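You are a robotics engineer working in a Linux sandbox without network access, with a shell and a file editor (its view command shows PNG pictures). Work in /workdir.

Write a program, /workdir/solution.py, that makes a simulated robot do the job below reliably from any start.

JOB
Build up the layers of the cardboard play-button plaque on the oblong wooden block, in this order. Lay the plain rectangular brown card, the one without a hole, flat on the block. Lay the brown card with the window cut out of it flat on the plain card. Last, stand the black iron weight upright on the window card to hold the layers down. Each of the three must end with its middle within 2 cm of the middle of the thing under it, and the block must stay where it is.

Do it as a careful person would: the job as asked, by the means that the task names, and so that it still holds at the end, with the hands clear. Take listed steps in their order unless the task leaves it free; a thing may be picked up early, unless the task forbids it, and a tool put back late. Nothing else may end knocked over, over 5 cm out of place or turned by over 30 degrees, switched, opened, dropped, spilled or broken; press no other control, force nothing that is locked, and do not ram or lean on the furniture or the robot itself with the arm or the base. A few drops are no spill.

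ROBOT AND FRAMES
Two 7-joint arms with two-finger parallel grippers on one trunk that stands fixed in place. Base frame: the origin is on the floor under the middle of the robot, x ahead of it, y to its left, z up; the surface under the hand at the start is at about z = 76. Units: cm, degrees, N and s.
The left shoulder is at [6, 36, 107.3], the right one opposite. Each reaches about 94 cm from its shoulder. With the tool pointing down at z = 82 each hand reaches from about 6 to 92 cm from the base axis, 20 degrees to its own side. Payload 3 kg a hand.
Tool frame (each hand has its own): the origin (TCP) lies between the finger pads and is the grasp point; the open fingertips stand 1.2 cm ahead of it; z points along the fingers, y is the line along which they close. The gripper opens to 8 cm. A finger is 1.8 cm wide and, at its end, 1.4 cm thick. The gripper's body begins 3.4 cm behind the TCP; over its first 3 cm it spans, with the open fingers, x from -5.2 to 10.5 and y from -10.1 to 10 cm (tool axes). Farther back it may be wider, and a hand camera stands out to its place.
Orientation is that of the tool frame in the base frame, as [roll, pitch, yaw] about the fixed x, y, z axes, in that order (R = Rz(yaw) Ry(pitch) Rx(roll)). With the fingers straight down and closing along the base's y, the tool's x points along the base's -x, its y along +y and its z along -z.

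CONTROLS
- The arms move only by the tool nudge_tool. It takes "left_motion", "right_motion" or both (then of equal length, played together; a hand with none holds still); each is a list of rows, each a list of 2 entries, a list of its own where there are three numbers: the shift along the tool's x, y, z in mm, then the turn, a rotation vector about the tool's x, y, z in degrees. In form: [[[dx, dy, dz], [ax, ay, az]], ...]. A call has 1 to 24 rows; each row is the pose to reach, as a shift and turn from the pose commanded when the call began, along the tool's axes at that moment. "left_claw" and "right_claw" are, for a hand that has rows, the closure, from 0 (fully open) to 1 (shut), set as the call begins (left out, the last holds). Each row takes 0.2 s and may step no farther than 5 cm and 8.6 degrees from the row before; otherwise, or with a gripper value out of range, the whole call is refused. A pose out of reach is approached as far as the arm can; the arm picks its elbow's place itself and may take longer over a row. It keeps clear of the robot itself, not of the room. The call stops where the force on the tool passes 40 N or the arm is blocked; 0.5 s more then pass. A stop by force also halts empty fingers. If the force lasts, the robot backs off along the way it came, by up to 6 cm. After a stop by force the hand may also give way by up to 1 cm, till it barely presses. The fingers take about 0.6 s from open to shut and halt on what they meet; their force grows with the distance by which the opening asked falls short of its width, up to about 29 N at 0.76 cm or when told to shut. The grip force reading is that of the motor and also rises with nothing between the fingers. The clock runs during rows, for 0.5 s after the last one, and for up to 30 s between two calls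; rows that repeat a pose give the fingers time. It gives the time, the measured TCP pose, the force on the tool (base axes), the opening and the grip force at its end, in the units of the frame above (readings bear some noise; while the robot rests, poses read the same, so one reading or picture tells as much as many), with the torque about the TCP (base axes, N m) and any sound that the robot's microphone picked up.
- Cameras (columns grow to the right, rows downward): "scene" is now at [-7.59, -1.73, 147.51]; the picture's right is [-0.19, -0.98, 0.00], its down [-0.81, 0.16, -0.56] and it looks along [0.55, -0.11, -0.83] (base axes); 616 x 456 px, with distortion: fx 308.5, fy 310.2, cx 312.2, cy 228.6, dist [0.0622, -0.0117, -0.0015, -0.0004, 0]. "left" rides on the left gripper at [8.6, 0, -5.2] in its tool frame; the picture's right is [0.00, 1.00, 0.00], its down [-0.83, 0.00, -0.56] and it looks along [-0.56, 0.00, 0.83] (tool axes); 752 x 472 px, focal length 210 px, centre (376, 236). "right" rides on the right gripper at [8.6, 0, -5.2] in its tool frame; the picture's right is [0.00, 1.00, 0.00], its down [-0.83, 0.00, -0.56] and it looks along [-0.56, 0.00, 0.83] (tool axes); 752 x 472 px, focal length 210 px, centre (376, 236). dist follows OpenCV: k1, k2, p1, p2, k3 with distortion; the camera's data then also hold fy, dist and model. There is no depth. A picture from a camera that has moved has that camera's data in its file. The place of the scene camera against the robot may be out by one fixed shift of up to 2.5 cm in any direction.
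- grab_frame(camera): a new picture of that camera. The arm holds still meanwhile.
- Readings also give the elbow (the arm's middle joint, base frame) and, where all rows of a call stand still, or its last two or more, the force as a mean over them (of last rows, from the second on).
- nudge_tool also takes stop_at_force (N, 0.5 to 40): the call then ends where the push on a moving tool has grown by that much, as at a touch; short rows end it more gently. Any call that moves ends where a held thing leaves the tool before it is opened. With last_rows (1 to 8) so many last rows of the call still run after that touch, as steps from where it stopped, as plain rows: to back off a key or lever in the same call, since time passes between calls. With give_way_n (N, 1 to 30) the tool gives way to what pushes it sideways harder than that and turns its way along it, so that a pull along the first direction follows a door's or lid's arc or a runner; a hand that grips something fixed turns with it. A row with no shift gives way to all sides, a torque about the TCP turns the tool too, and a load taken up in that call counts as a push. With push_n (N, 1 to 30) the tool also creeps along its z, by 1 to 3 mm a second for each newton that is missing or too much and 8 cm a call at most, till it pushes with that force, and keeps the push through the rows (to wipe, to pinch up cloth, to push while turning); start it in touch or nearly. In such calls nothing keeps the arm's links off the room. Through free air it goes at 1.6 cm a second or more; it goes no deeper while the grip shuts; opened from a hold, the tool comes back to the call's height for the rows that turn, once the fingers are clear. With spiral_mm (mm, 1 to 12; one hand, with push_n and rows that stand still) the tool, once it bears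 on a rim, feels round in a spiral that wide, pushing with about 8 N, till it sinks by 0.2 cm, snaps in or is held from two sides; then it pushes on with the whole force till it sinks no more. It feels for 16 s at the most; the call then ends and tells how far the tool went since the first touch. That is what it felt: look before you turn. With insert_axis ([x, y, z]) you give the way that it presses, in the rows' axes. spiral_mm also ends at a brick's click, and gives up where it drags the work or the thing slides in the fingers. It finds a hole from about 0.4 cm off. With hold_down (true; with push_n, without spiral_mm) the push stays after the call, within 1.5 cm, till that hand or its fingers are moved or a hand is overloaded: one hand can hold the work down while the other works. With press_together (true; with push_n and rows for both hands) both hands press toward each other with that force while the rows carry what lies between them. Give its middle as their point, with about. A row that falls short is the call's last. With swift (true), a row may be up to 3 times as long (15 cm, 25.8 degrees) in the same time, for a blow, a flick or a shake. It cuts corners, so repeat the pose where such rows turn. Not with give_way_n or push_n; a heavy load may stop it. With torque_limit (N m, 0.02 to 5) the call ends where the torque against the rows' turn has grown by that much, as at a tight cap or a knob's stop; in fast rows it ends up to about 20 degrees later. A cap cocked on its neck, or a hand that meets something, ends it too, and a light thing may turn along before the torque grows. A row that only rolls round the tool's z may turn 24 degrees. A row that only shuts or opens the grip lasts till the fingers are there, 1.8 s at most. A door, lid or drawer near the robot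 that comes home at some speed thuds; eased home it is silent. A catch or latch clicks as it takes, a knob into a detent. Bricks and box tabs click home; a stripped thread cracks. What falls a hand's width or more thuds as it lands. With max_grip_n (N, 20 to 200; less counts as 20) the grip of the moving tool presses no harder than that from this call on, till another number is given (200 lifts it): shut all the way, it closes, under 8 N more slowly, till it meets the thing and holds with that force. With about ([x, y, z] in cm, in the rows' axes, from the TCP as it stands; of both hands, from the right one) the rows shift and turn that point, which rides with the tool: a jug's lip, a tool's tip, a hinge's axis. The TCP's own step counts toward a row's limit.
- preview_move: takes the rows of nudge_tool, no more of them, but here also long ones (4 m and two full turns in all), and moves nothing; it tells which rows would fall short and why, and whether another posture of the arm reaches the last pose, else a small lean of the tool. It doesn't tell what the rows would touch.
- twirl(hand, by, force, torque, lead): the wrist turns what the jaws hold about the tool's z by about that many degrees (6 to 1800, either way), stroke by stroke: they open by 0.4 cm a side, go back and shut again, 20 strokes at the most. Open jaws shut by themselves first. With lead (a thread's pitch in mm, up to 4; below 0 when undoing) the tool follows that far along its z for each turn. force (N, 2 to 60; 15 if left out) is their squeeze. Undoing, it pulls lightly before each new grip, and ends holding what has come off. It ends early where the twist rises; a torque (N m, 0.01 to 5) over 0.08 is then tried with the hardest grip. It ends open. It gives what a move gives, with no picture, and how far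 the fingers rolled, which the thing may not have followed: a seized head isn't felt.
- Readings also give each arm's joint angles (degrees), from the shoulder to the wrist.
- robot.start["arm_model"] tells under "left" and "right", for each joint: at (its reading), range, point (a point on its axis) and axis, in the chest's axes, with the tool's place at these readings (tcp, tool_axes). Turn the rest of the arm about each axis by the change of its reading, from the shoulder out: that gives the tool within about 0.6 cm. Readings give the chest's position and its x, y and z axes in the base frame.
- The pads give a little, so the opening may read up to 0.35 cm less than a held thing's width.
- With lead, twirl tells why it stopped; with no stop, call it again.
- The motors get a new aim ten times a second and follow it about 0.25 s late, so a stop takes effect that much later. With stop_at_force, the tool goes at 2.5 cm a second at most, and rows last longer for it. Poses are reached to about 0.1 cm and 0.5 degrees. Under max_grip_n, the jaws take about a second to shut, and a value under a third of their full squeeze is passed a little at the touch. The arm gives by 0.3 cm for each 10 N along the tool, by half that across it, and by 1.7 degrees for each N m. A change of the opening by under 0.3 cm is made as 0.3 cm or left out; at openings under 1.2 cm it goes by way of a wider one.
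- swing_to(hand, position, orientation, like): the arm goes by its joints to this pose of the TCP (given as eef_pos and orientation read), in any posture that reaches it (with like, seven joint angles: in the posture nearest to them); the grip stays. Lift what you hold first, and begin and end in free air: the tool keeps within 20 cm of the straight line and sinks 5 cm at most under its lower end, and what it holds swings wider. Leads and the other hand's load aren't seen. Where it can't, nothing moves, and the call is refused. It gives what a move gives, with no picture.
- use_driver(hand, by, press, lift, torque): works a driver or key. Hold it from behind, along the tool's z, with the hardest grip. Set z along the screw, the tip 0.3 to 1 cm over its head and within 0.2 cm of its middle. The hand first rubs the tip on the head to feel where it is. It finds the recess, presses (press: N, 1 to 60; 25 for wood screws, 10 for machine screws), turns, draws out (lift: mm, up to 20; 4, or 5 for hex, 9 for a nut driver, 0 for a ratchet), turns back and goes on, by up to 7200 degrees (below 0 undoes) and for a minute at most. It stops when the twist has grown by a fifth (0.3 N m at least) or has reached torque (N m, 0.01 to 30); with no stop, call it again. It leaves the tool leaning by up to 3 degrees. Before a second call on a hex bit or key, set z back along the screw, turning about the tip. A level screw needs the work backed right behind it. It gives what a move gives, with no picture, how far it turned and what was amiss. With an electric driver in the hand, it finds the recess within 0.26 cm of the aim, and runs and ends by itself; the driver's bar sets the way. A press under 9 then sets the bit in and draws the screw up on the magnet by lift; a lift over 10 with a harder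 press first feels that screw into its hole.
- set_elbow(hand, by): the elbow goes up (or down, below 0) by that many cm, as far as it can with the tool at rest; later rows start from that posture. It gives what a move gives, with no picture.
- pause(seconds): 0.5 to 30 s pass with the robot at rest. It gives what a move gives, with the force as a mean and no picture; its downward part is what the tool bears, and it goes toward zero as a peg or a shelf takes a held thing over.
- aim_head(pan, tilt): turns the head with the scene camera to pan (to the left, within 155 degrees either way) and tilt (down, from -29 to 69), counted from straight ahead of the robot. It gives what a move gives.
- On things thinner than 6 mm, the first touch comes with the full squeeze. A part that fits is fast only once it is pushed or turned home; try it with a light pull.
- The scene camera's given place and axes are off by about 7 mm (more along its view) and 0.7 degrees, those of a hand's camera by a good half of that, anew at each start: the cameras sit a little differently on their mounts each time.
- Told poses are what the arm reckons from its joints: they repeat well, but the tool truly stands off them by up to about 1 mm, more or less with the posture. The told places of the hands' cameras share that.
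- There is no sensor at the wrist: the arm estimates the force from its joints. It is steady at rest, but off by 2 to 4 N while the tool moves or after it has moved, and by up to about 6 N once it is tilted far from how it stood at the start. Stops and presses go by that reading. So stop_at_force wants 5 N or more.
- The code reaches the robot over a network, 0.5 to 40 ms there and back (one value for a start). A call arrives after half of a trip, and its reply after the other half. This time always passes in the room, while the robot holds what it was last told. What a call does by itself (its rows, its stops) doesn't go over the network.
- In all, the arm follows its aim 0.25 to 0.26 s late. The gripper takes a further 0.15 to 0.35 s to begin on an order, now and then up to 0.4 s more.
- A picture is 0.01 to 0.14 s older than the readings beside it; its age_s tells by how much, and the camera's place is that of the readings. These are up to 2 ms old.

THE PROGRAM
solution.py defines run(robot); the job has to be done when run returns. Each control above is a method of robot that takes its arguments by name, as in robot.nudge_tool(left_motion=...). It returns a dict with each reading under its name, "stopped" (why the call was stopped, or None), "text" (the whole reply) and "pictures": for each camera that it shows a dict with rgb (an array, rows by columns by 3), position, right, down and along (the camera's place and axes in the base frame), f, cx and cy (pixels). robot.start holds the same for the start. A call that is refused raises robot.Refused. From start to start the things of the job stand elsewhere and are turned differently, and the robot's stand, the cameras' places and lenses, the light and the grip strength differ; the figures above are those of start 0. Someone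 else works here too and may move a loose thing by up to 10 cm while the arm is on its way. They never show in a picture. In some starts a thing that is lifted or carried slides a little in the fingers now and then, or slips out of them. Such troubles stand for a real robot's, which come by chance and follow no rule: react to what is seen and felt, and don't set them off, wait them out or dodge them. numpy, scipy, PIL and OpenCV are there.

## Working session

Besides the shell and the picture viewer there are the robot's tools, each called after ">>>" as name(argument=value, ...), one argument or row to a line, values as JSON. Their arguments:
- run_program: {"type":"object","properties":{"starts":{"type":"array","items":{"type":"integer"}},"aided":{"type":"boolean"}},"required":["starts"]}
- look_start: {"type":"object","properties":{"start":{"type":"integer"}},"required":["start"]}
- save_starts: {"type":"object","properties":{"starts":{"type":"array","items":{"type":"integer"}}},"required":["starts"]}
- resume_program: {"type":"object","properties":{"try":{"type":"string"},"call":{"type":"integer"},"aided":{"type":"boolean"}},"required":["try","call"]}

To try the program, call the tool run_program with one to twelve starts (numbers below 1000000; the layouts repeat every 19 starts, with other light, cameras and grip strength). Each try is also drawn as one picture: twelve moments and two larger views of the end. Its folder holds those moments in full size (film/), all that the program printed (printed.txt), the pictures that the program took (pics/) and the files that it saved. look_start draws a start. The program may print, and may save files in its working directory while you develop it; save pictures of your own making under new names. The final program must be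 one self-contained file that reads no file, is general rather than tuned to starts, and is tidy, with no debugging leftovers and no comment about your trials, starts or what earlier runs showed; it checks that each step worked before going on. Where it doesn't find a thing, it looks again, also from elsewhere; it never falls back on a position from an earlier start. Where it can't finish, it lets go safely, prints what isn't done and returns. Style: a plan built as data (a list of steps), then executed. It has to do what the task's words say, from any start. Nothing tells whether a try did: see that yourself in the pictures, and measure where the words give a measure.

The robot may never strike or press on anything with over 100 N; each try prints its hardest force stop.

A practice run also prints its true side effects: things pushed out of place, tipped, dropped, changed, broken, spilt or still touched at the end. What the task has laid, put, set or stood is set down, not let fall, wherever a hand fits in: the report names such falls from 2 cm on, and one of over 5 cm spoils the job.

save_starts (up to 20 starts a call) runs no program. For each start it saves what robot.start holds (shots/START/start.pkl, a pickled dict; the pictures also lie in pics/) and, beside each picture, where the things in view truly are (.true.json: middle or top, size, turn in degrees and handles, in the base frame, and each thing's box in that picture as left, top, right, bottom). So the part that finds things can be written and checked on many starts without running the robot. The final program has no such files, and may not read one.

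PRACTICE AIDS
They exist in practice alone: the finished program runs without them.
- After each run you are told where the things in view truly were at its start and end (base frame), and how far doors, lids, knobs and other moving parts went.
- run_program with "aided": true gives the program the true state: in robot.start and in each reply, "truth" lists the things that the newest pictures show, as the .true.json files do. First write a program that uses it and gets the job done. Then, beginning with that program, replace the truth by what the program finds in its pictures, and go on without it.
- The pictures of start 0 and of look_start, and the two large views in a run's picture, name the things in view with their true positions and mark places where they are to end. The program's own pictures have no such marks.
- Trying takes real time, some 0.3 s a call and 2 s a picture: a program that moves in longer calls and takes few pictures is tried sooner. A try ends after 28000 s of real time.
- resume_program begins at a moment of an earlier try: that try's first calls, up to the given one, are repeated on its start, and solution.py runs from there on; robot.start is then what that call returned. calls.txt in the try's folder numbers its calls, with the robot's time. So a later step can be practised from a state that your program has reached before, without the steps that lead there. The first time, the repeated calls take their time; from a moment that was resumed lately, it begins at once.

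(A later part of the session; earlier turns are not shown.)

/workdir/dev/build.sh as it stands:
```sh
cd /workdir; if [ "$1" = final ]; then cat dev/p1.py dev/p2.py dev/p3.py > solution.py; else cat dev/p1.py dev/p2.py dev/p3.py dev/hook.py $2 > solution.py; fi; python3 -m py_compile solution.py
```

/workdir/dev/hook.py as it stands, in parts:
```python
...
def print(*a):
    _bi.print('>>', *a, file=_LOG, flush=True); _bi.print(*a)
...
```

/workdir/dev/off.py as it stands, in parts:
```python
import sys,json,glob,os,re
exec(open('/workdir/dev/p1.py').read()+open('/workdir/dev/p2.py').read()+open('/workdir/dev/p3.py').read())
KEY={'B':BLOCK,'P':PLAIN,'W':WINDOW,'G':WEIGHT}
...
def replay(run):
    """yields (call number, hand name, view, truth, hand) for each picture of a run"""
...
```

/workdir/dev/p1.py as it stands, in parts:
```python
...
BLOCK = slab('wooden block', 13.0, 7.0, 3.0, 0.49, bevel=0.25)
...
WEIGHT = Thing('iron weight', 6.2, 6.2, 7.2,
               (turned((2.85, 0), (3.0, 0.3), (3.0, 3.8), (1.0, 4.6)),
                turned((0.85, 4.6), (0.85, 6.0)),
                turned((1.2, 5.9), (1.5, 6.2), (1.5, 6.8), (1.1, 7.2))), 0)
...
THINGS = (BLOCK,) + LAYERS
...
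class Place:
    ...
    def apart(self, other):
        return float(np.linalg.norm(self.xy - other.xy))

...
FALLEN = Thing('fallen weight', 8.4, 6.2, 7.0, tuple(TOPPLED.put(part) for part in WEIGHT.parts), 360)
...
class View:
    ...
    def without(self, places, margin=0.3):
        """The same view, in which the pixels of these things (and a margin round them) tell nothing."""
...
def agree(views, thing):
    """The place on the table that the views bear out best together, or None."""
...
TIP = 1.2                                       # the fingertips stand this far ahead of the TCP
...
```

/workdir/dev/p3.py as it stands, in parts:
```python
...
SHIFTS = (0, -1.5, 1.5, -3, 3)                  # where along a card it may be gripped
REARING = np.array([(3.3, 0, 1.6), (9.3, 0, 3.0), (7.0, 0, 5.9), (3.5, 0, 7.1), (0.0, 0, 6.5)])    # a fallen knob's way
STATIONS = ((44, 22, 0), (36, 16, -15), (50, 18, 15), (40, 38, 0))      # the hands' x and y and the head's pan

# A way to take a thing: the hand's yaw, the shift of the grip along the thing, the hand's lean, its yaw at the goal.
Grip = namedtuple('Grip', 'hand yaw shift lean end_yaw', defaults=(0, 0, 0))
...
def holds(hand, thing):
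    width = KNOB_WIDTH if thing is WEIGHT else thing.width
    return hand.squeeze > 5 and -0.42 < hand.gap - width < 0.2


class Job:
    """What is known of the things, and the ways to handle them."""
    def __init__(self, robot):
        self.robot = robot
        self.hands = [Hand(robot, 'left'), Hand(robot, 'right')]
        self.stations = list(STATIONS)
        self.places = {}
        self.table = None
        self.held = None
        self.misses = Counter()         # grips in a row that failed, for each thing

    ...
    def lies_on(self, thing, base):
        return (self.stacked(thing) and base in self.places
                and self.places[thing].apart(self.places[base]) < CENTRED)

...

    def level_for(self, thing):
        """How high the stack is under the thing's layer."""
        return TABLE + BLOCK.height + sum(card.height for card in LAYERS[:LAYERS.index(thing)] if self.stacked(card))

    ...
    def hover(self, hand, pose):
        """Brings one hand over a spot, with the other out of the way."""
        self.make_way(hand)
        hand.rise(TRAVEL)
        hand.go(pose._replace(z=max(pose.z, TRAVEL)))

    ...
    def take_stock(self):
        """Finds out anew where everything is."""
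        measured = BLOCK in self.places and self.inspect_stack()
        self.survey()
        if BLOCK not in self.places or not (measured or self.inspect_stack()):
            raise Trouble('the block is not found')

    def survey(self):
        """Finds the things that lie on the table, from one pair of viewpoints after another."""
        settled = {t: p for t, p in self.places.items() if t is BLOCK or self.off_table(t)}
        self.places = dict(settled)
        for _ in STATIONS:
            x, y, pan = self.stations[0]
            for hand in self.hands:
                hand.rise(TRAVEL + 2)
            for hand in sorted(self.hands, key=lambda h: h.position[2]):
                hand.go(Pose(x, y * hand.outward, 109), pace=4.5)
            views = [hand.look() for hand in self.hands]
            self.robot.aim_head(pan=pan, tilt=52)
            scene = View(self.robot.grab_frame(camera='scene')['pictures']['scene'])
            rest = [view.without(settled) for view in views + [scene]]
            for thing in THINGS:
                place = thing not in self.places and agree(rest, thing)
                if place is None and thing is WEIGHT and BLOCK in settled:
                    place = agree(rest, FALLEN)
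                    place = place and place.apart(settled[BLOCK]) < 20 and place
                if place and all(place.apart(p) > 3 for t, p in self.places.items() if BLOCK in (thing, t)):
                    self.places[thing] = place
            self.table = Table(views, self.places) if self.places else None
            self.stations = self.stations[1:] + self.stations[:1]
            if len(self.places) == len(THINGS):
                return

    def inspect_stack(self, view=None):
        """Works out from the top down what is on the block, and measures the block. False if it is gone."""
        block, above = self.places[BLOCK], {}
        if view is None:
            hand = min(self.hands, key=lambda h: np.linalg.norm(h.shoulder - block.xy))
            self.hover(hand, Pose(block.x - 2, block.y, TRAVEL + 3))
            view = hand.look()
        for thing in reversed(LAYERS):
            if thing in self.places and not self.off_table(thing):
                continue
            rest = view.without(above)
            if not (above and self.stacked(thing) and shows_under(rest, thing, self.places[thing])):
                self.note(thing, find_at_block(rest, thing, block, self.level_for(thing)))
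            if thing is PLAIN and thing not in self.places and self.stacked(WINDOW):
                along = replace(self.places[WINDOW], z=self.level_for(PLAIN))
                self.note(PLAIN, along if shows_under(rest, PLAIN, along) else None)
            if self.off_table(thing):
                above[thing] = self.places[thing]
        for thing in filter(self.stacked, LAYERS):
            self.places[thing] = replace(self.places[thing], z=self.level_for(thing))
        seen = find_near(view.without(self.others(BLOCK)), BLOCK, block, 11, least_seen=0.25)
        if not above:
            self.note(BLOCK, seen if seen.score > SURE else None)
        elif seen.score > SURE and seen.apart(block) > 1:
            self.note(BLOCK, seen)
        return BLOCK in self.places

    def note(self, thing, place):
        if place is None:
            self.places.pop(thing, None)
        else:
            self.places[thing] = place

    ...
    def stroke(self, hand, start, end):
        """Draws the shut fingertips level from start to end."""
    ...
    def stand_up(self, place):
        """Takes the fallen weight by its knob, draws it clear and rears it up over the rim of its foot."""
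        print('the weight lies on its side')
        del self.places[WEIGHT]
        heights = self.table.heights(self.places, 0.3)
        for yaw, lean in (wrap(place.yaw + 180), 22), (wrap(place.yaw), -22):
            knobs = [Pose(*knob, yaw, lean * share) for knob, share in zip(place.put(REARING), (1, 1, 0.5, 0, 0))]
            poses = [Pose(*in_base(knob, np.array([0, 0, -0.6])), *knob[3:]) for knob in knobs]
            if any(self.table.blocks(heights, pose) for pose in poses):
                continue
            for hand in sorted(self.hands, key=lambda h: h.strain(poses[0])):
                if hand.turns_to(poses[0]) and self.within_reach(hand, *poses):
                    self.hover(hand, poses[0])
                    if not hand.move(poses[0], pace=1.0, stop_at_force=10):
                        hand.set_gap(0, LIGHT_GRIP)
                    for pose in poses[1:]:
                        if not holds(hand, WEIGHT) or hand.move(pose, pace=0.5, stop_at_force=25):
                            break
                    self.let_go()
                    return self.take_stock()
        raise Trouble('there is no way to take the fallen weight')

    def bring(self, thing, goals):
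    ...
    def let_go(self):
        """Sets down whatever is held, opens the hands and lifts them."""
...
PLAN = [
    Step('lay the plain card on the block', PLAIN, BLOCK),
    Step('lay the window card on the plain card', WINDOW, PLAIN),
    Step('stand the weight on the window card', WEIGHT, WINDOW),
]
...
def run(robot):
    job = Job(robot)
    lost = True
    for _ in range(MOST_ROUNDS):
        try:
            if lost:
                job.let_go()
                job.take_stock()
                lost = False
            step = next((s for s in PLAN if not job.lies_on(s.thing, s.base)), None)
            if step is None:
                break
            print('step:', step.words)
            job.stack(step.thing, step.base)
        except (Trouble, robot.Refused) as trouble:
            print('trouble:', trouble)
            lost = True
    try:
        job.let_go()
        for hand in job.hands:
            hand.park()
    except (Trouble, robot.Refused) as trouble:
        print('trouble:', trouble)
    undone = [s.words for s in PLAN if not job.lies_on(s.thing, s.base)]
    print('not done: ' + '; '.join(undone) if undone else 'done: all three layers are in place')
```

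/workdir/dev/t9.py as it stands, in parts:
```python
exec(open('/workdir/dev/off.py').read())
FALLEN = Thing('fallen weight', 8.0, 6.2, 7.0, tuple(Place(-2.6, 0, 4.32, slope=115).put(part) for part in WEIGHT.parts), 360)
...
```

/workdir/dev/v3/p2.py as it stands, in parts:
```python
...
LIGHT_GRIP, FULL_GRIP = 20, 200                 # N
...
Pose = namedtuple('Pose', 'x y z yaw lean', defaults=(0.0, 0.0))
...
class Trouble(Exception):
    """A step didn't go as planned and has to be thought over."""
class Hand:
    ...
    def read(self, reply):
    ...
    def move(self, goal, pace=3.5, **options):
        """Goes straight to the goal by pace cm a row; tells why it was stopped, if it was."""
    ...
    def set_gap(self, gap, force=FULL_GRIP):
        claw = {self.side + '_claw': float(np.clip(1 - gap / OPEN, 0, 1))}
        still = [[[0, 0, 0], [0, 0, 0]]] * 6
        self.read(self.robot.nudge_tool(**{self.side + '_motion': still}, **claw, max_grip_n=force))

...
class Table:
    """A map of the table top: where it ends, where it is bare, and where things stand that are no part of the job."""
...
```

```bash
cd /workdir && for s in 10 37 1 4; do echo == $s; grep "FAULT" -B1 -A400 runs/015_start$s/log.txt | grep -E "FAULT|fallen|on its side|'G'" | sed -E "s/Fz.*gap/gap/; s/'[PWB]': \[[^]]*\],? ?//g" | cut -c1-130 | awk '/76.0 yaw/||/side/||/FAULT/||!/, 0\]/{print;next} !p{print;p=1}' | head -16; done
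```

```text
== 10
98 nudg r t126 56.48 -14.78 86.72 yaw0.0 gap 7.96 0.1  {'G': [50.1, -15.9, 78.8, -53.0, 115], }
>> FAULT 8.0 0.0
      see fallen weight 50.88 -15.87 76.0 yaw -183.0 s 0.85
>> the weight lies on its side
117 nudg r t152 47.37 -15.64 78.14 yaw-2.8 gap 3.12 19.9  {'G': [50.1, -15.8, 78.8, -55.0, 114]}
118 nudg r t155 41.41 -15.45 79.61 yaw-3.1 gap 3.12 20.5  {'G': [44.5, -15.6, 79.0, -91.0, 92]}
119 nudg r t157 43.76 -15.46 82.42 yaw-2.8 gap 3.16 20.4  {'G': [46.3, -15.6, 80.3, -136.0, 62]}
120 nudg r t159 47.36 -15.64 83.81 yaw-3.0 gap 3.12 19.8  {'G': [48.7, -15.8, 80.6, -153.0, 32]}
121 nudg r t161 50.74 -15.95 83.1 yaw-3.1 gap 3.12 19.8  {'G': [50.4, -15.9, 79.6, -157.0, 0]}
141 nudg r t186 50.51 -15.92 85.95 yaw-0.1 gap 3.16 32.1  {'G': [50.4, -15.9, 83.6, -157.0, 1]}
143 nudg r t186 50.54 -15.2 85.95 yaw-0.1 gap 3.16 32.9  {'G': [50.4, -15.2, 83.6, -157.0, 1]}
149 nudg r t189 55.48 -15.13 86.21 yaw-0.1 gap 3.16 33.1  {'G': [55.4, -15.1, 83.8, -157.0, 1]}
151 nudg r t190 55.56 -15.16 86.58 yaw-0.1 gap 3.16 33.0  {'G': [55.4, -15.1, 84.2, -157.0, 1]}
155 nudg r t194 65.56 -15.12 85.49 yaw-0.1 gap 3.16 32.8 TOUCH {'G': [65.4, -15.1, 83.1, -157.0, 1]}
== 37
74 nudg r t88 57.15 -14.79 86.6 yaw0.0 gap 7.99 0.2  {'G': [50.2, -14.7, 78.8, 85.0, 115], }
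>> FAULT 7.2 0.0
      see fallen weight 51.11 -14.66 76.0 yaw -181.5 s 0.90
>> the weight lies on its side
112 nudg r t132 47.54 -14.61 78.15 yaw-1.5 gap 3.14 19.6  {'G': [50.3, -14.7, 78.8, 84.0, 114]}
113 nudg r t135 41.67 -14.4 79.62 yaw-1.4 gap 3.14 19.4  {'G': [44.7, -14.5, 79.0, 88.0, 91]}
114 nudg r t137 43.93 -14.52 82.35 yaw-1.2 gap 3.14 19.3  {'G': [46.5, -14.6, 80.3, 92.0, 63]}
115 nudg r t139 47.7 -14.57 83.84 yaw-1.9 gap 3.14 19.5  {'G': [48.9, -14.6, 80.6, 95.0, 31]}
116 nudg r t141 50.9 -14.66 83.07 yaw-1.3 gap 3.12 19.6  {'G': [50.6, -14.6, 79.6, 97.0, 0]}
136 nudg r t166 50.65 -14.54 85.99 yaw0.3 gap 3.14 32.1  {'G': [50.6, -14.6, 83.6, 98.0, 1]}
138 nudg r t167 52.61 -14.27 85.96 yaw-0.3 gap 3.14 31.5  {'G': [52.6, -14.3, 83.5, 97.0, 1]}
142 nudg r t168 54.66 -14.29 86.54 yaw-0.3 gap 3.14 32.1  {'G': [54.6, -14.3, 84.1, 97.0, 1]}
146 nudg r t172 64.69 -14.83 85.54 yaw0.3 gap 3.14 31.9 TOUCH {'G': [64.6, -14.8, 83.1, 98.0, 1]}
== 1
82 nudg r t98 45.57 -9.82 86.62 yaw0.0 gap 8.01 0.0  {'G': [39.6, -6.8, 78.8, 150.0, 115], }
>> FAULT 8.8 0.0
      see fallen weight 40.38 -6.89 76.0 yaw 167.0 s 0.93
>> the weight lies on its side
101 nudg r t122 36.97 -6.07 78.21 yaw-13.2 gap 3.12 20.3  {'G': [40.0, -6.8, 78.9, 140.0, 109]}
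102 nudg r t125 31.09 -4.89 79.4 yaw-12.9 gap 3.12 19.8  {'G': [34.3, -5.6, 79.1, 78.0, 90]}
103 nudg r t127 33.41 -5.23 82.72 yaw-12.8 gap 3.12 20.2  {'G': [35.9, -5.8, 80.5, 2.0, 54]}
104 nudg r t129 37.01 -6.1 83.68 yaw-13.1 gap 3.12 20.7  {'G': [38.1, -6.4, 80.4, -3.0, 23]}
105 nudg r t131 40.32 -6.95 83.05 yaw-13.2 gap 3.12 19.8  {'G': [40.2, -6.9, 79.6, -4.0, 0]}
127 nudg r t158 42.54 -9.86 86.03 yaw-0.1 gap 3.15 40.1  {'G': [42.4, -9.9, 83.6, -5.0, 1]}
129 nudg r t159 44.49 -9.85 86.01 yaw-0.1 gap 3.15 39.3  {'G': [44.4, -9.9, 83.6, -5.0, 1]}
131 nudg r t159 44.49 -9.9 86.55 yaw-0.1 gap 3.15 39.8  {'G': [44.4, -9.9, 84.2, -5.0, 1]}
== 4
121 nudg r t170 67.54 -5.0 86.6 yaw-0.1 gap 7.99 0.0  {'G': [59.8, -4.8, 78.8, -67.0, 115]}
>> FAULT 6.3 0.0
      see fallen weight 60.74 -4.95 76.0 yaw -179.2 s 0.86
>> the weight lies on its side
140 nudg r t196 57.21 -4.98 78.1 yaw0.7 gap 3.13 19.2  {'G': [60.0, -4.9, 78.8, -68.0, 112]}
141 nudg r t200 51.3 -5.07 79.49 yaw0.8 gap 3.13 19.8  {'G': [54.3, -5.0, 79.0, -89.0, 90]}
142 nudg r t201 53.04 -4.95 82.0 yaw0.9 gap 2.61 0.0 ): the held thing left the tool; the commanded pose is now the measured one {
      see fallen weight 55.70 -5.05 76.0 yaw -177.8 s 0.91
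>> the weight lies on its side
164 nudg r t234 52.07 -5.1 78.13 yaw2.5 gap 3.08 18.7  {'G': [54.8, -5.0, 79.0, -87.0, 91]}
165 nudg r t237 46.25 -5.39 79.63 yaw1.9 gap 3.1 19.3  {'G': [48.9, -5.3, 79.8, -102.0, 76]}
166 nudg r t240 48.6 -5.43 82.27 yaw2.3 gap 3.1 19.8  {'G': [48.8, -5.4, 80.1, -133.0, 2]}
167 nudg r t242 52.23 -5.12 83.82 yaw2.6 gap 3.1 20.3  {'G': [52.0, -5.1, 81.6, -132.0, 13]}
168 nudg r t244 55.66 -5.12 83.06 yaw2.0 gap 3.1 20.0  {'G': [55.4, -5.1, 80.8, -132.0, 13]}
169 nudg r t246 55.7 -5.12 83.11 yaw2.0 gap 7.99 0.1  {'G': [55.0, -5.1, 79.6, -133.0, 0]}
190 nudg r t271 62.99 -5.26 82.94 yaw-0.2 gap 3.13 37.6  {'G': [62.9, -5.3, 80.5, -134.0, 1]}
```

```bash
cd /workdir && python3 - <<'EOF'
def edit(p, pairs):
    s=open(p).read()
    for a,b in pairs:
        assert s.count(a)==1,(s.count(a),a); s=s.replace(a,b)
    open(p,'w').write(s)
s=open('dev/p3.py').read()
a=s.index('            rest = [view.without(settled)'); b=s.index('            self.table = Table(views')
s=s[:a]+'''            rest = [view.without(settled) for view in views + [scene]]
            for thing in THINGS:
                if thing not in self.places:
                    self.note(thing, self.pick_out(rest, thing))
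'''+s[b:]
open('dev/p3.py','w').write(s)
edit('dev/p3.py', [
('''    def inspect_stack(self, view=None):''','''    def pick_out(self, views, thing):
        """Where the thing is on the table, or None. Near the block, the weight may also lie on its side."""
        place = agree(views, thing)
        if place is None and thing is WEIGHT and BLOCK in self.places:
            place = agree(views, FALLEN)
            return place if place and place.apart(self.places[BLOCK]) < 22 else None
        rivals = [p for t, p in self.places.items() if BLOCK in (thing, t)]
        return place if place and all(place.apart(p) > 3 for p in rivals) else None

    def inspect_stack(self, view=None):'''),
('''                    self.hover(hand, poses[0])
                    if not hand.move(poses[0], pace=1.0, stop_at_force=10):
                        hand.set_gap(0, LIGHT_GRIP)
                    for pose in poses[1:]:
                        if not holds(hand, WEIGHT) or hand.move(pose, pace=0.5, stop_at_force=25):
                            break
                    self.let_go()
                    return self.take_stock()
        raise Trouble('there is no way to take the fallen weight')
''','''                    self.rear(hand, poses)
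                    return self.take_stock()
        raise Trouble('there is no way to take the fallen weight')

    def rear(self, hand, poses):
        """Grips the knob at the first pose, lightly so that it can turn in the fingers, and leads it on."""
        self.hover(hand, poses[0])
        if not hand.move(poses[0], pace=1.0, stop_at_force=10):
            hand.set_gap(0, LIGHT_GRIP)
        for pose in poses[1:]:
            if not holds(hand, WEIGHT) or hand.move(pose, pace=0.5, stop_at_force=25):
                break
        self.held = (hand, WEIGHT) if holds(hand, WEIGHT) else None
        self.let_go()
'''),
('''REARING = np.array([(3.3, 0, 1.6), (9.3, 0, 3.0), (7.0, 0, 5.9), (3.5, 0, 7.1), (0.0, 0, 6.5)])    # a fallen knob's way
''',''),
('''# A way to take a thing:''','''# The way of the fallen weight's knob: drawn clear of the block, then up and over the rim of the foot.
REARING = np.array([(3.3, 0, 1.6), (9.3, 0, 3.0), (7.0, 0, 5.9), (3.5, 0, 7.1), (0.0, 0, 6.5)])

# A way to take a thing:'''),
('''        """Takes the fallen weight by its knob, draws it clear and rears it up over the rim of its foot."""''','''        """Stands the fallen weight up again by its knob, with the hand leaning away from its body."""'''),
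('''        self.table = None
        self.held = None
''','''        self.home = None                # where the block stood at first
        self.table = None
        self.held = None
'''),
('''            raise Trouble('the block is not found')

    def survey''','''            raise Trouble('the block is not found')
        self.home = self.home or self.places[BLOCK]

    def survey'''),
('''    def level_for(self, thing):''','''    def block_stayed(self):
        return self.home is not None and BLOCK in self.places and self.places[BLOCK].apart(self.home) < 2

    def level_for(self, thing):'''),
('''    undone = [s.words for s in PLAN if not job.lies_on(s.thing, s.base)]
''','''    undone = [s.words for s in PLAN if not job.lies_on(s.thing, s.base)]
    if not job.block_stayed():
        undone.append('keep the block where it was')
'''),
])
EOF
cat > dev/t10.py <<'EOF'
exec(open('/workdir/dev/off.py').read())
for run in sorted(glob.glob('/workdir/runs/013_start*')):
    vs=[]
    for n,h,v,e,hand in replay(os.path.basename(run)):
        vs.append(v())
        if len(vs)==3: break
    g=agree(vs,WEIGHT); b=agree(vs,BLOCK); rest=[v.without({WEIGHT:g},1.5) for v in vs]
    print(run[-7:],*[p and '%s %.0f from block s%.2f'%(t.name,p.apart(b),p.score) for t in (WEIGHT,FALLEN) for p in [agree(rest,t)]])
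EOF
python3 dev/t10.py
cat > dev/inject2.py <<'EOF'

_stack = Job.stack; _done = []
def _shove(self, thing, base):
    if thing is WEIGHT and not _done:
        _done.append(1); b = self.places[BLOCK]; h = self.hands[1]
        self.stroke(h, Pose(b.x - 8, b.y + 0.6, 79.12 + TIP), Pose(b.x - 6.3 + 4.2, b.y + 0.6, 79.12 + TIP)); print('FAULT shove')
        raise Trouble('test shove')
    return _stack(self, thing, base)
Job.stack = _shove
EOF
sh dev/build.sh dev dev/inject2.py
```

```text
start17 None None
start20 None None
start22 None None
start24 None None
start25 None None
start29 None None
start30 None None
start31 None None
start32 None None
start33 None None
start35 None None
start37 None None
```

>>> run_program(
  starts=[18,12,5],
  aided=true,
)

```text
start 18: the program ran to its end; ended at 209 s after 159 calls; force stops 0; side effects: none; picture: runs/016_start18/film.png
truly, at the start (base frame, cm): cardboard blank middle [50.2, -25.1, 76.1], turned -90.0 degrees; wooden plinth top [64.0, -15.0, 78.9], turned 0.0 degrees; window card middle [54.0, 10.0, 76.1], turned -90.0 degrees; top cardboard blank top [50.2, -25.1, 76.3], turned -90.0 degrees; iron weight middle [39.5, -22.8, 79.6], turned 99.0 degrees; wooden plinth middle [64.0, -15.0, 77.5], turned 0.0 degrees; press-out ring middle [68.8, 1.0, 77.5], turned -90.0 degrees; press screw middle [75.0, -47.5, 100.0], turned to 0.0 degrees (shut 0.0, open 1800.0); press yoke middle [76.5, -47.5, 87.0], slid to 0.0 (shut 0.0, open 6.0); press platen middle [76.5, -47.5, 84.4], slid to -0.0 (shut 0.0, open 1.4)
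truly, at the end (base frame, cm): cardboard blank middle [63.9, -14.9, 79.1], turned 90.0 degrees; wooden plinth top [64.0, -15.0, 78.9], turned 0.0 degrees; window card middle [63.9, -14.8, 79.4], turned -90.0 degrees; top cardboard blank top [63.9, -14.9, 79.2], turned 90.0 degrees; iron weight middle [64.0, -14.6, 83.1], turned 99.0 degrees; press screw middle [75.0, -47.5, 100.0], turned to 0.0 degrees (shut 0.0, open 1800.0); press yoke middle [76.5, -47.5, 87.0], slid to 0.0 (shut 0.0, open 6.0)
truly, parts that move: press screw turns from 0 (shut) to 1800 (open) degrees: 0 at the start, 0 to 0 on the way, 0 at the end; press yoke slides from 0 (shut) to 60 (open) mm: 0 at the start, 0 to 0 on the way, 0 at the end; press platen slides from 0 (shut) to 14 (open) mm: -0 at the start, -0 to -0 on the way, -0 at the end; glue gun trigger turns from 0 (shut) to 16 (open) degrees: -0 at the start, -0 to -0 on the way, -0 at the end; board clip turns from 0 (shut) to 28 (open) degrees: -0 at the start, -0 to -0 on the way, -0 at the end; hot-melt stick slides from 0 (shut) to 64 (open) mm: 0 at the start, 0 to 0 on the way, 0 at the end
step: lay the plain card on the block
step: lay the window card on the plain card
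step: stand the weight on the window card
FAULT shove
trouble: test shove
step: lay the plain card on the block
the window card has to come off first
step: lay the plain card on the block
step: lay the window card on the plain card
step: stand the weight on the window card
done: all three layers are in place

start 12: the program ran to its end; ended at 221 s after 165 calls; force stops 0; side effects: none; picture: runs/016_start12/film.png
truly, at the start (base frame, cm): cardboard blank middle [47.0, 23.7, 76.1], turned -90.0 degrees; wooden plinth top [69.0, -5.0, 78.9], turned 0.0 degrees; window card middle [59.0, 20.0, 76.1], turned -90.0 degrees; top cardboard blank top [47.0, 23.7, 76.3], turned -90.0 degrees; iron weight middle [57.6, -9.9, 79.6], turned -95.0 degrees; wooden plinth middle [69.0, -5.0, 77.5], turned 0.0 degrees; press screw middle [80.0, -37.5, 100.0], turned to 0.0 degrees (shut 0.0, open 1800.0); press-out ring middle [73.8, 11.0, 77.5], turned -90.0 degrees; press yoke middle [81.5, -37.5, 87.0], slid to 0.0 (shut 0.0, open 6.0); press platen middle [81.5, -37.5, 84.4], slid to -0.0 (shut 0.0, open 1.4); glue jar lid middle [92.5, -3.5, 81.7], turned -80.0 degrees; glue brush middle [95.1, -13.5, 84.8], turned 60.0 degrees; glue brush pot middle [93.5, -12.5, 80.2], turned -90.0 degrees; glue jar middle [92.5, -3.5, 79.0], turned -80.0 degrees; board clip middle [81.5, 51.4, 77.6], turned to -0.0 degrees (shut 0.0, open 28.0)
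truly, at the end (base frame, cm): cardboard blank middle [68.9, -5.0, 79.1], turned -90.0 degrees; wooden plinth top [69.2, -5.0, 78.9], turned 0.0 degrees; window card middle [69.0, -5.0, 79.4], turned -90.0 degrees; top cardboard blank top [68.9, -5.0, 79.2], turned -90.0 degrees; iron weight middle [69.1, -5.0, 83.1], turned -95.0 degrees; press screw middle [80.0, -37.5, 100.0], turned to 0.0 degrees (shut 0.0, open 1800.0)
truly, parts that move: press screw turns from 0 (shut) to 1800 (open) degrees: 0 at the start, 0 to 0 on the way, 0 at the end; press yoke slides from 0 (shut) to 60 (open) mm: 0 at the start, 0 to 0 on the way, 0 at the end; press platen slides from 0 (shut) to 14 (open) mm: -0 at the start, -0 to -0 on the way, -0 at the end; board clip turns from 0 (shut) to 28 (open) degrees: -0 at the start, -0 to -0 on the way, -0 at the end; hot-melt stick slides from 0 (shut) to 64 (open) mm: 0 at the start, 0 to 0 on the way, 0 at the end
step: lay the plain card on the block
the plain card has been moved
step: lay the plain card on the block
step: lay the window card on the plain card
step: stand the weight on the window card
FAULT shove
trouble: test shove
step: lay the plain card on the block
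the window card has to come off first
step: lay the plain card on the block
step: lay the window card on the plain card
step: stand the weight on the window card
done: all three layers are in place

start 5: the program ran to its end; ended at 356 s after 243 calls; force stops 0; side effects: none; picture: runs/016_start5/film.png
truly, at the start (base frame, cm): cardboard blank middle [49.4, 1.4, 76.1], turned -90.0 degrees; wooden plinth top [69.0, -5.0, 78.9], turned 0.0 degrees; window card middle [59.0, 20.0, 76.1], turned -90.0 degrees; top cardboard blank top [49.4, 1.4, 76.3], turned -90.0 degrees; iron weight middle [54.4, -16.5, 79.6], turned 143.0 degrees; press screw middle [80.0, -37.5, 100.0], turned to 0.0 degrees (shut 0.0, open 1800.0); press yoke middle [81.5, -37.5, 87.0], slid to 0.0 (shut 0.0, open 6.0); press platen middle [81.5, -37.5, 84.4], slid to -0.0 (shut 0.0, open 1.4); wooden plinth middle [69.0, -5.0, 77.5], turned 0.0 degrees; glue brush middle [95.1, -13.5, 84.8], turned 60.0 degrees; glue brush pot middle [93.5, -12.5, 80.2], turned -90.0 degrees; press-out ring middle [73.8, 11.0, 77.5], turned -90.0 degrees; glue jar lid middle [92.5, -3.5, 81.7], turned -80.0 degrees; glue jar middle [92.5, -3.5, 79.0], turned -80.0 degrees; board clip middle [81.5, 51.4, 77.6], turned to -0.0 degrees (shut 0.0, open 28.0); hot-melt stick middle [105.1, -20.2, 85.1], slid to 0.0 (shut 0.0, open 6.4)
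truly, at the end (base frame, cm): cardboard blank middle [68.9, -4.9, 79.1], turned -90.0 degrees; wooden plinth top [69.0, -5.0, 78.9], turned 0.0 degrees; window card middle [69.0, -5.0, 79.4], turned -89.0 degrees; top cardboard blank top [68.9, -4.9, 79.2], turned -90.0 degrees; iron weight middle [69.2, -4.9, 83.1], turned 142.0 degrees; press screw middle [80.0, -37.5, 100.0], turned to 0.0 degrees (shut 0.0, open 1800.0)
truly, parts that move: press screw turns from 0 (shut) to 1800 (open) degrees: 0 at the start, 0 to 0 on the way, 0 at the end; press yoke slides from 0 (shut) to 60 (open) mm: 0 at the start, 0 to 0 on the way, 0 at the end; press platen slides from 0 (shut) to 14 (open) mm: -0 at the start, -0 to -0 on the way, -0 at the end; board clip turns from 0 (shut) to 28 (open) degrees: -0 at the start, -0 to -0 on the way, -0 at the end; hot-melt stick slides from 0 (shut) to 64 (open) mm: 0 at the start, 0 to 0 on the way, 0 at the end; glue gun switch slides from 0 (shut) to 7 (open) mm: 0 at the start, 0 to 0 on the way, 0 at the end; glue gun trigger turns from 0 (shut) to 16 (open) degrees: -0 at the start, -0 to -0 on the way, -0 at the end
step: lay the plain card on the block
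step: lay the window card on the plain card
step: stand the weight on the window card
FAULT shove
trouble: test shove
step: lay the window card on the plain card
trouble: the window card slipped out of the fingers
step: lay the window card on the plain card
step: lay the plain card on the block
the window card has to come off first
trouble: the window card slipped out of the fingers
step: lay the plain card on the block
the window card has to come off first
step: lay the plain card on the block
the window card has to come off first
step: lay the plain card on the block
step: lay the window card on the plain card
step: stand the weight on the window card
trouble: the iron weight has sunk in the fingers
step: stand the weight on the window card
done: all three layers are in place
```

```bash
cd /workdir && sh dev/build.sh final && wc solution.py && cat solution.py | head -420
```

```text
 1229  7407 61287 solution.py
"""Stacks the plain card, the window card and the iron weight on the wooden block.

Lengths are in cm, angles in degrees, places in the robot's base frame.
"""
from collections import Counter, namedtuple
from copy import copy
from dataclasses import dataclass, replace

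import cv2
import numpy as np
from scipy import ndimage
from scipy.spatial.transform import Rotation

# ---------------------------------------------------------------- the things

TABLE = 76.0
WORK_AREA = ((22.0, 88.0), (-56.0, 56.0))       # x and y range in which things are looked for


def box(xs, ys, zs):
    return np.array([(x, y, z) for x in xs for y in ys for z in zs], float)


def turned(*rings):
    """Points on level circles, each given as (radius, height)."""
    angles = np.radians(np.arange(0, 360, 10))
    return np.array([(r * np.cos(a), r * np.sin(a), z) for r, z in rings for a in angles])


@dataclass(frozen=True, eq=False)
class Thing:
    name: str
    length: float
    width: float
    height: float
    parts: tuple                # convex point sets about the middle of the foot, x along the length
    period: int                 # the turn after which it looks the same, 0 if it is round
    tint: float = None          # log of red over blue against the table, None if it is black
    window: np.ndarray = None


def slab(name, length, width, height, tint, bevel=0.0, window=None):
    ends = np.array([-0.5, 0.5])
    body = np.vstack([box(ends * (length - 2 * bevel), ends * (width - 2 * bevel), (0, height)),
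                      box(ends * (length - bevel), ends * (width - bevel), (bevel, height - bevel))])
    if window is None:
        return Thing(name, length, width, height, (body,), 180, tint)
    corners = np.array([(x, y, height / 2) for x, y in window])
    return Thing(name, length, width, height, (body,), 360, tint, corners)


BLOCK = slab('wooden block', 13.0, 7.0, 3.0, 0.49, bevel=0.25)
PLAIN = slab('plain card', 10.8, 7.5, 0.3, 0.91)
WINDOW = slab('window card', 10.8, 7.1, 0.3, 0.73,
              window=((1.9, 2.3), (-0.7, -2.4), (-3.8, -2.4), (-3.7, 2.35)))
WEIGHT = Thing('iron weight', 6.2, 6.2, 7.2,
               (turned((2.85, 0), (3.0, 0.3), (3.0, 3.8), (1.0, 4.6)),
                turned((0.85, 4.6), (0.85, 6.0)),
                turned((1.2, 5.9), (1.5, 6.2), (1.5, 6.8), (1.1, 7.2))), 0)
CARDS = (PLAIN, WINDOW)
LAYERS = (PLAIN, WINDOW, WEIGHT)
THINGS = (BLOCK,) + LAYERS


@dataclass(frozen=True)
class Place:
    """Where the middle of a thing's foot is, how it is turned and how well a picture bears that out."""
    x: float
    y: float
    z: float = TABLE
    yaw: float = 0.0
    score: float = 0.0
    slope: float = 0.0          # how steeply it leans
    downhill: float = 0.0       # the direction in which it falls away

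    @property
    def xy(self):
        return np.array([self.x, self.y])

    def apart(self, other):
        return float(np.linalg.norm(self.xy - other.xy))

    def shifted(self, by):
        return replace(self, x=self.x + by[0], y=self.y + by[1])

    def put(self, points):
        tilt = Rotation.from_rotvec(spin(self.downhill)[:, 1] * self.slope, degrees=True).as_matrix()
        return points @ (tilt @ spin(self.yaw)).T + (self.x, self.y, self.z)


def spin(yaw):
    c, s = np.cos(np.radians(yaw)), np.sin(np.radians(yaw))
    return np.array([[c, -s, 0], [s, c, 0], [0, 0, 1]])


def wrap(angle, period=360):
    return (angle + period / 2) % period - period / 2


def ramp(value, zero, one):
    return np.clip((value - zero) / (one - zero), 0, 1).astype(np.float32)


def plane(xs, ys, z):
    """A level grid of points, with x down the rows and y along the columns."""
    x, y = np.meshgrid(xs, ys, indexing='ij')
    return np.stack([x, y, np.full_like(x, z)], axis=-1)


def grown(points, margin):
    """A convex point set, widened sideways by about a margin."""
    middle = (points.max(axis=0) + points.min(axis=0)) / 2
    return points + (points - middle) * (1, 1, 0) * margin / np.maximum(np.ptp(points, axis=0) / 2, 0.1)


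def sheet(xs, ys, z, step=0.8):
    """Points that cover a rectangle given by its x and y range."""
    along = [np.linspace(low, high, int(np.ceil((high - low) / step)) + 1) for low, high in (xs, ys)]
    return box(*along, (z,))


def footprint(thing, margin=0.0):
    return sheet(*((-size / 2 - margin, size / 2 + margin) for size in (thing.length, thing.width)), 0, 1.0)


def covers(thing, place, points, margin=0.0):
    """Which of the points are over or under an oblong thing, grown sideways by a margin."""
    local = (points[..., :2] - place.xy) @ spin(place.yaw)[:2, :2]
    return (np.abs(local) < np.array([thing.length, thing.width]) / 2 + margin).all(axis=-1)


def span(thing, place, heading):
    """Where the thing begins and ends, measured along a direction."""
    along = place.put(np.vstack(thing.parts)) @ spin(heading)[:, 0]
    return along.min(), along.max()


def fill_hull(image, pixels, value):
    corners = np.round(np.clip(pixels, -2e4, 2e4) * 16).astype(np.int32)
    cv2.fillConvexPoly(image, cv2.convexHull(corners), value, shift=4)


# ---------------------------------------------------------------- seeing

# Toppled, the weight rests on its shoulder and its knob, which points along x.
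TOPPLED = Place(-2.6, 0, 4.32, slope=115)
FALLEN = Thing('fallen weight', 8.4, 6.2, 7.0, tuple(TOPPLED.put(part) for part in WEIGHT.parts), 360)

SURE = 0.7              # a score from which a match counts


def camera_axes(picture):
    return np.array([picture['right'], picture['down'], picture['along']], float)


class View:
    """A picture with its camera, and its colours measured against the bare table."""

    def __init__(self, picture, shift=0.0, hidden=(), table=None):
        self.picture = picture
        self.eye = np.asarray(picture['position'], float) + shift
        self.axes = camera_axes(picture)
        self.by_hand = len(hidden) > 0
        self.known = np.ones(picture['rgb'].shape[:2], np.float32)
        for part in hidden:
            fill_hull(self.known, self.pixels(part), 0)
        light = np.log(cv2.GaussianBlur(picture['rgb'].astype(np.float32), (0, 0), 0.7) + 4)
        self.table = self.table_colour(light, table)
        red, green, blue = np.moveaxis(light - self.table, -1, 0)
        self.tint = red - blue
        self.hue = red - green
        self.shade = np.maximum(np.maximum(red, green), blue)
        self.black = ramp(self.shade, -0.45, -0.75) * ramp(np.abs(self.tint), 0.5, 0.3)
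        self.brown = ramp(self.tint, 0.2, 0.4) * ramp(self.hue, 0.02, 0.1)
        self.bare = ramp(np.abs(self.tint), 0.3, 0.2) * ramp(np.abs(self.hue), 0.16, 0.1) * ramp(self.shade, -0.7, -0.5)

    def table_colour(self, light, earlier):
        """The table's colour: from its middle part at first, later from what is near the earlier colour."""
        if earlier is None:
            spots = plane(np.arange(44, 76, 0.5), np.arange(-36, 36, 0.5), TABLE)
            return np.median(self.sample(light, spots)[self.sample(self.known, spots) > 0.99], axis=0)
        middle = np.s_[100::4, 180:-180:4]
        change = light[middle][self.known[middle] > 0] - earlier
        alike = (np.ptp(change, axis=1) < 0.2) & (np.abs(change[:, 1]) < 0.5)
        return earlier + np.median(change[alike], axis=0) if alike.sum() > 300 else earlier

    def pixels(self, points):
        cam = (points - self.eye) @ self.axes.T
        depth = np.maximum(cam[..., 2], 1e-2)
        x, y = np.clip(cam[..., 0] / depth, -50, 50), np.clip(cam[..., 1] / depth, -50, 50)
        if self.picture.get('dist') is not None:
            k1, k2, p1, p2, k3 = self.picture['dist']
            r2 = np.minimum(x * x + y * y, 3.5)
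            gain = 1 + r2 * (k1 + r2 * (k2 + r2 * k3))
            x, y = (x * gain + 2 * p1 * x * y + p2 * (r2 + 2 * x * x),
                    y * gain + 2 * p2 * x * y + p1 * (r2 + 2 * y * y))
        return np.stack([self.picture['f'] * x + self.picture['cx'] - 0.5,
                         self.picture.get('fy', self.picture['f']) * y + self.picture['cy'] - 0.5], axis=-1)

    def sample(self, image, points):
        return cv2.remap(image, self.pixels(points).astype(np.float32), None, cv2.INTER_LINEAR)

    def cast(self, points, level):
        """Where points appear on a level plane from this camera."""
        rays = points - self.eye
        return (self.eye + rays * (level - self.eye[2]) / np.minimum(rays[:, 2:], -0.5))[:, :2]

    def without(self, places, margin=0.3):
        """The same view, in which the pixels of these things (and a margin round them) tell nothing."""
        view = copy(self)
        view.known = self.known.copy()
        for thing, place in places.items():
            cover = np.ones_like(self.known)
            for part in thing.parts:
                fill_hull(cover, self.pixels(place.put(grown(part, margin))), 0)
            if thing.window is not None:
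                fill_hull(cover, self.pixels(place.put(grown(thing.window, -1.5 * margin))), 1)
            view.known *= cover
        return view

    def cue(self, thing, stacked):
        """How much each pixel looks like the thing, and whether the pixel tells anything.

        On the table anything brown may be a card; in the stack each card is told by its own tint.
        """
        speck = np.ones((5, 5), np.uint8)
        if thing.tint is None:
            return cv2.morphologyEx(self.black, cv2.MORPH_CLOSE, speck), self.known
        known = self.known * (cv2.morphologyEx(self.black, cv2.MORPH_OPEN, speck, iterations=2) < 0.5)
        if not stacked:
            return self.brown, known
        tint = cv2.GaussianBlur(self.tint, (0, 0), 1.0)
        like = ramp(tint, 0.64, 0.78) if thing is PLAIN else ramp(tint, 0.56, 0.66) * ramp(tint, 0.86, 0.78)
        like = cv2.morphologyEx(like * ramp(self.hue, 0.52, 0.44), cv2.MORPH_OPEN, speck)
        return self.brown * cv2.dilate(like, speck[:3, :3]), known


def outline_fit(view, thing, cue, guess, reach, yaws, cell, band, play=0.0, least_seen=0.6):
    """Slides the thing's outline over the picture, up to reach (x, y) from a guess.

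    Gives the places at which it fits better than all around, best first. The outline is
    judged over a band to both sides, less a share of play right at the edge.
    """
    level = guess.z + min(thing.height / 2, 2.5)
    places = [replace(guess, yaw=float(yaw)) for yaw in yaws]
    far_ranging = max(reach) > 15

    def drawn(place, points):
        points = place.put(points)
        return ((points[:, :2] if far_ranging else view.cast(points, level)) - guess.xy)[:, ::-1] / cell

    extent = max(np.abs(drawn(place, part)).max() for place in places for part in thing.parts)
    half = int(min(extent, 25 / cell) + 2.5 * band / cell) + 1
    slack = np.ceil(np.array(reach) / cell).astype(int)
    grid = plane(*(middle + np.arange(-half - n, half + n + 1) * cell for middle, n in zip(guess.xy, slack)), level)
    known = view.sample(cue[1], grid)
    like = view.sample(cue[0], grid) * known

    def painted(place, parts):
        mask = np.zeros((3 * (2 * half + 1),) * 2, np.float32)
        for part in parts:
            fill_hull(mask, 3 * (drawn(place, part) + half) + 1, 1)
        return cv2.resize(mask, (2 * half + 1,) * 2, interpolation=cv2.INTER_AREA)

    def mean_under(kernel):
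        kernel = kernel / max(kernel.sum(), 1e-6)
        share = cv2.matchTemplate(known, kernel, cv2.TM_CCORR)
        return cv2.matchTemplate(like, kernel, cv2.TM_CCORR) / np.maximum(share, 0.03), share

    scores = []
    for place in places:
        core = mask = painted(place, thing.parts)
        if thing.window is not None:
            core = painted(place, [thing.window])
            mask = mask * (1 - core)
        soft = cv2.GaussianBlur(mask, (0, 0), band / cell)
        firm = (2 * cv2.GaussianBlur(mask, (0, 0), play / cell) - 1) ** 2 if play else 1
        inside, share = mean_under(mask * (1 - soft) * firm)
        outside, _ = mean_under((1 - mask) * soft * firm)
        middle, middle_share = mean_under(core * cv2.GaussianBlur(core, (0, 0), 0.8 / cell) ** 4)
        wrong_middle = 1.5 * (1 - middle) if thing.window is None else middle
        scores.append(inside - outside - wrong_middle * (middle_share > 0.1) - 1.5 * np.maximum(least_seen - share, 0))
    score, turn = np.max(scores, axis=0), np.argmax(scores, axis=0)
    peaks = np.argwhere(score >= ndimage.maximum_filter(score, int(8 / cell), mode='nearest'))
    peaks = sorted(peaks.tolist(), key=lambda p: -score[p[0], p[1]])[:4]
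    return [replace(places[turn[i, j]], x=float(guess.x + (i - slack[0]) * cell),
                    y=float(guess.y + (j - slack[1]) * cell), score=float(score[i, j])) for i, j in peaks]


def best_of(places):
    return max(places, key=lambda place: place.score)


def yaws_about(thing, yaw, spread, step):
    return yaw + np.arange(-spread, spread + step / 2, step) if thing.period else [0.0]


def sharpen(view, thing, cue, place, least_seen=0.6):
    """Refines a rough match as far as the picture resolves, and scores it by outline and colour."""
    pixel = float(np.linalg.norm(view.eye - (place.x, place.y, place.z))) / view.picture['f']
    fine = float(np.clip(4 * pixel, 0.35, 0.8))
    passes = (2.4, 9, 3, 0.2, 0.7, 0.2), (0.5, 2.25, 0.75, fine / 8, fine, fine / 3), (0, 0, 1, 0.1, 0.8, 0.4)
    for reach, spread, step, cell, band, play in passes:
        yaws = yaws_about(thing, place.yaw, spread, step)
        place = outline_fit(view, thing, cue, place, (reach, reach), yaws, cell, band, play, least_seen)[0]
    if thing.tint is None:
        return place
    rim = box(np.linspace(-0.44, 0.44, 11) * thing.length, (-0.41 * thing.width, 0.41 * thing.width), (thing.height,))
    spots = place.put(rim)[None]
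    tints = view.sample(view.tint, spots)[view.sample(cue[1], spots) > 0.5]
    off = abs(float(np.median(tints)) - thing.tint) if tints.size else 0.0
    return replace(place, score=place.score - 2 * max(0.0, off - 0.12 - pixel / 3))


def find_near(view, thing, guess, radius, spread=None, stacked=False, least_seen=0.6):
    """Looks for the thing within a radius of a guess, turned any way or by at most spread."""
    cue = view.cue(thing, stacked)
    yaws = yaws_about(thing, guess.yaw, thing.period / 2 if spread is None else spread, 10)
    rough = outline_fit(view, thing, cue, guess, (radius, radius), yaws, cell=0.3, band=0.9, least_seen=least_seen)
    return best_of(sharpen(view, thing, cue, p, least_seen) for p in rough[:2] if p.score >= rough[0].score - 0.2)


def find_held(view, thing, guess):
    """Looks for a thing between the fingers, where it may have slid or sunk."""
    sags = np.arange(0, 2.2, 0.3) if thing is WEIGHT else (0.0,)
    cue, yaws = view.cue(thing, True), yaws_about(thing, guess.yaw, 9, 1.5)
    return best_of(outline_fit(view, thing, cue, replace(guess, z=guess.z - sag), (2.5, 2.5), yaws,
                               cell=0.15, band=0.7, play=0.25, least_seen=0.4)[0] for sag in sags)


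def find_leaning(view, thing, block):
    """Looks for a card that has one end on the table and rests on an edge of the block."""
    cue, rise, fits = view.cue(thing, True), BLOCK.height, []
    for side, edge in zip((0, 90, 180, 270), (BLOCK.length / 2, BLOCK.width / 2) * 2):
        downhill = block.yaw + side
        reach = np.abs(spin(downhill)[:2, :2]) @ (1.2, 5)
        for turn, extent in ((0, thing.length), (90, thing.width)):
            for share in (0.6, 0.75, 0.95):
                slope = np.arcsin(rise / (share * extent))
                x, y = block.xy + spin(downhill)[:2, 0] * (edge + (share - 0.5) * extent * np.cos(slope))
                guess = Place(x, y, TABLE + rise / share / 2, 0, 0, np.degrees(slope), downhill)
                yaws = [downhill + turn + flip + a for flip in range(0, thing.period, 180) for a in range(-36, 37, 12)]
                fits += outline_fit(view, thing, cue, guess, reach, yaws, cell=0.3, band=0.9)[:1]
    return best_of(sharpen(view, thing, cue, p) for p in sorted(fits, key=lambda p: -p.score)[:3])


def find_at_block(view, thing, block, top):
    """Looks for the thing on the stack that reaches up to top, beside it and leaning on it. May give None."""
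    fits = [find_near(view, thing, replace(block, z=top), 11, stacked=True, least_seen=0.35)]
    if fits[0].score < 0.85 or fits[0].apart(block) > 3:
        beside = find_near(view, thing, block, 15, stacked=True)
        if not covers(BLOCK, block, beside.put(footprint(thing)), -0.6 if thing in CARDS else -2).any():
            fits.append(beside)
        if thing in CARDS:
            fits.append(find_leaning(view, thing, block))
    best = max(fits, key=lambda p: p.score - 0.03 * (p.slope > 0))
    return best if best.score > SURE else None


def shows_under(view, card, place):
    """Whether a partly hidden card shows its colour at a place, and not round it."""
    like, known = view.cue(card, True)
    spots = plane(np.arange(-8, 8, 0.2), np.arange(-6.4, 6.4, 0.2), card.height)
    outside = np.max(np.abs(spots[..., :2]) - (card.length / 2, card.width / 2), axis=-1)
    seen, coloured = view.sample(known, place.put(spots)) > 0.5, view.sample(like, place.put(spots))
    face, band = coloured[seen & (outside < -0.4)], coloured[seen & (outside > 0.7) & (outside < 1.7)]
    return (face.size < 100 or face.mean() > 0.4) and (band.size < 100 or band.mean() < 0.1)


def find_anywhere(view, thing):
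    """Looks for the thing all over the table and gives the places where it may be."""
    cue = view.cue(thing, False)
    middle, reach = Place(*np.mean(WORK_AREA, axis=1)), np.ptp(WORK_AREA, axis=1) / 2
    yaws = yaws_about(thing, 0, thing.period / 2, 15)
    rough = outline_fit(view, thing, cue, middle, reach, yaws, cell=0.45, band=1.0)
    return [sharpen(view, thing, cue, p) for p in rough if p.score > 0.05]


def agree(views, thing):
    """The place on the table that the views bear out best together, or None."""
    sightings = [(rank, p) for rank, view in enumerate(views) for p in find_anywhere(view, thing) if p.score > 0.5]
    best, best_support = None, 0.0
    for _, place in sightings:
        alike = {rank: p for rank, p in sorted(sightings, key=lambda s: s[1].score) if p.apart(place) < 5}
        support = sum(p.score - 0.5 for p in alike.values())
        if support > best_support:
            by_hand = [p for rank, p in alike.items() if views[rank].by_hand] or list(alike.values())
            best, best_support = best_of(by_hand), support
    return best if best_support > 0.3 else None


# ---------------------------------------------------------------- the hand's own shape

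OPEN = 8.0
TIP = 1.2                                       # the fingertips stand this far ahead of the TCP
PAD = np.array([0.1, 4.38, 0.1])                # the middle of an open finger's black pad, tool frame


def hand_parts(gap):
    """Generous convex covers of the fingers and the gripper's body, in the tool frame."""
    parts = [box((-3.0, 2.0), (-11, 11), (-3.3, -4.5))]
    for side in (-1, 1):
        inner = gap / 2
        tip = box((-1.1, 1.1), (side * (inner - 0.15), side * (inner + 1.5)), (TIP + 0.15, -1.0))
        root = box((-1.3, 1.3), (side * (inner + 0.3), side * (inner + 3.0)), (-3.4,))
        parts.append(np.vstack([tip, root]))
    return parts


def find_pads(brightness, expected):
    """The pixel middles of the two black finger pads, or None if they don't both stand out."""
    row, column = np.round(expected.mean(axis=0)[::-1]).astype(int)
    patch = brightness[row - 60:row + 60, column - 170:column + 170]
    limit = 0.62 * np.percentile(patch, 3) + 0.38 * np.median(patch)
    dark = cv2.morphologyEx((brightness < limit).astype(np.uint8), cv2.MORPH_OPEN, np.ones((5, 5), np.uint8))
    _, _, stats, middles = cv2.connectedComponentsWithStats(dark)
    found = []
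    for near in expected:
        fits = (np.linalg.norm(middles - near, axis=1) < 45) & (stats[:, 4] > 800) & (stats[:, 4] < 3000)
        if fits.sum() != 1:
```

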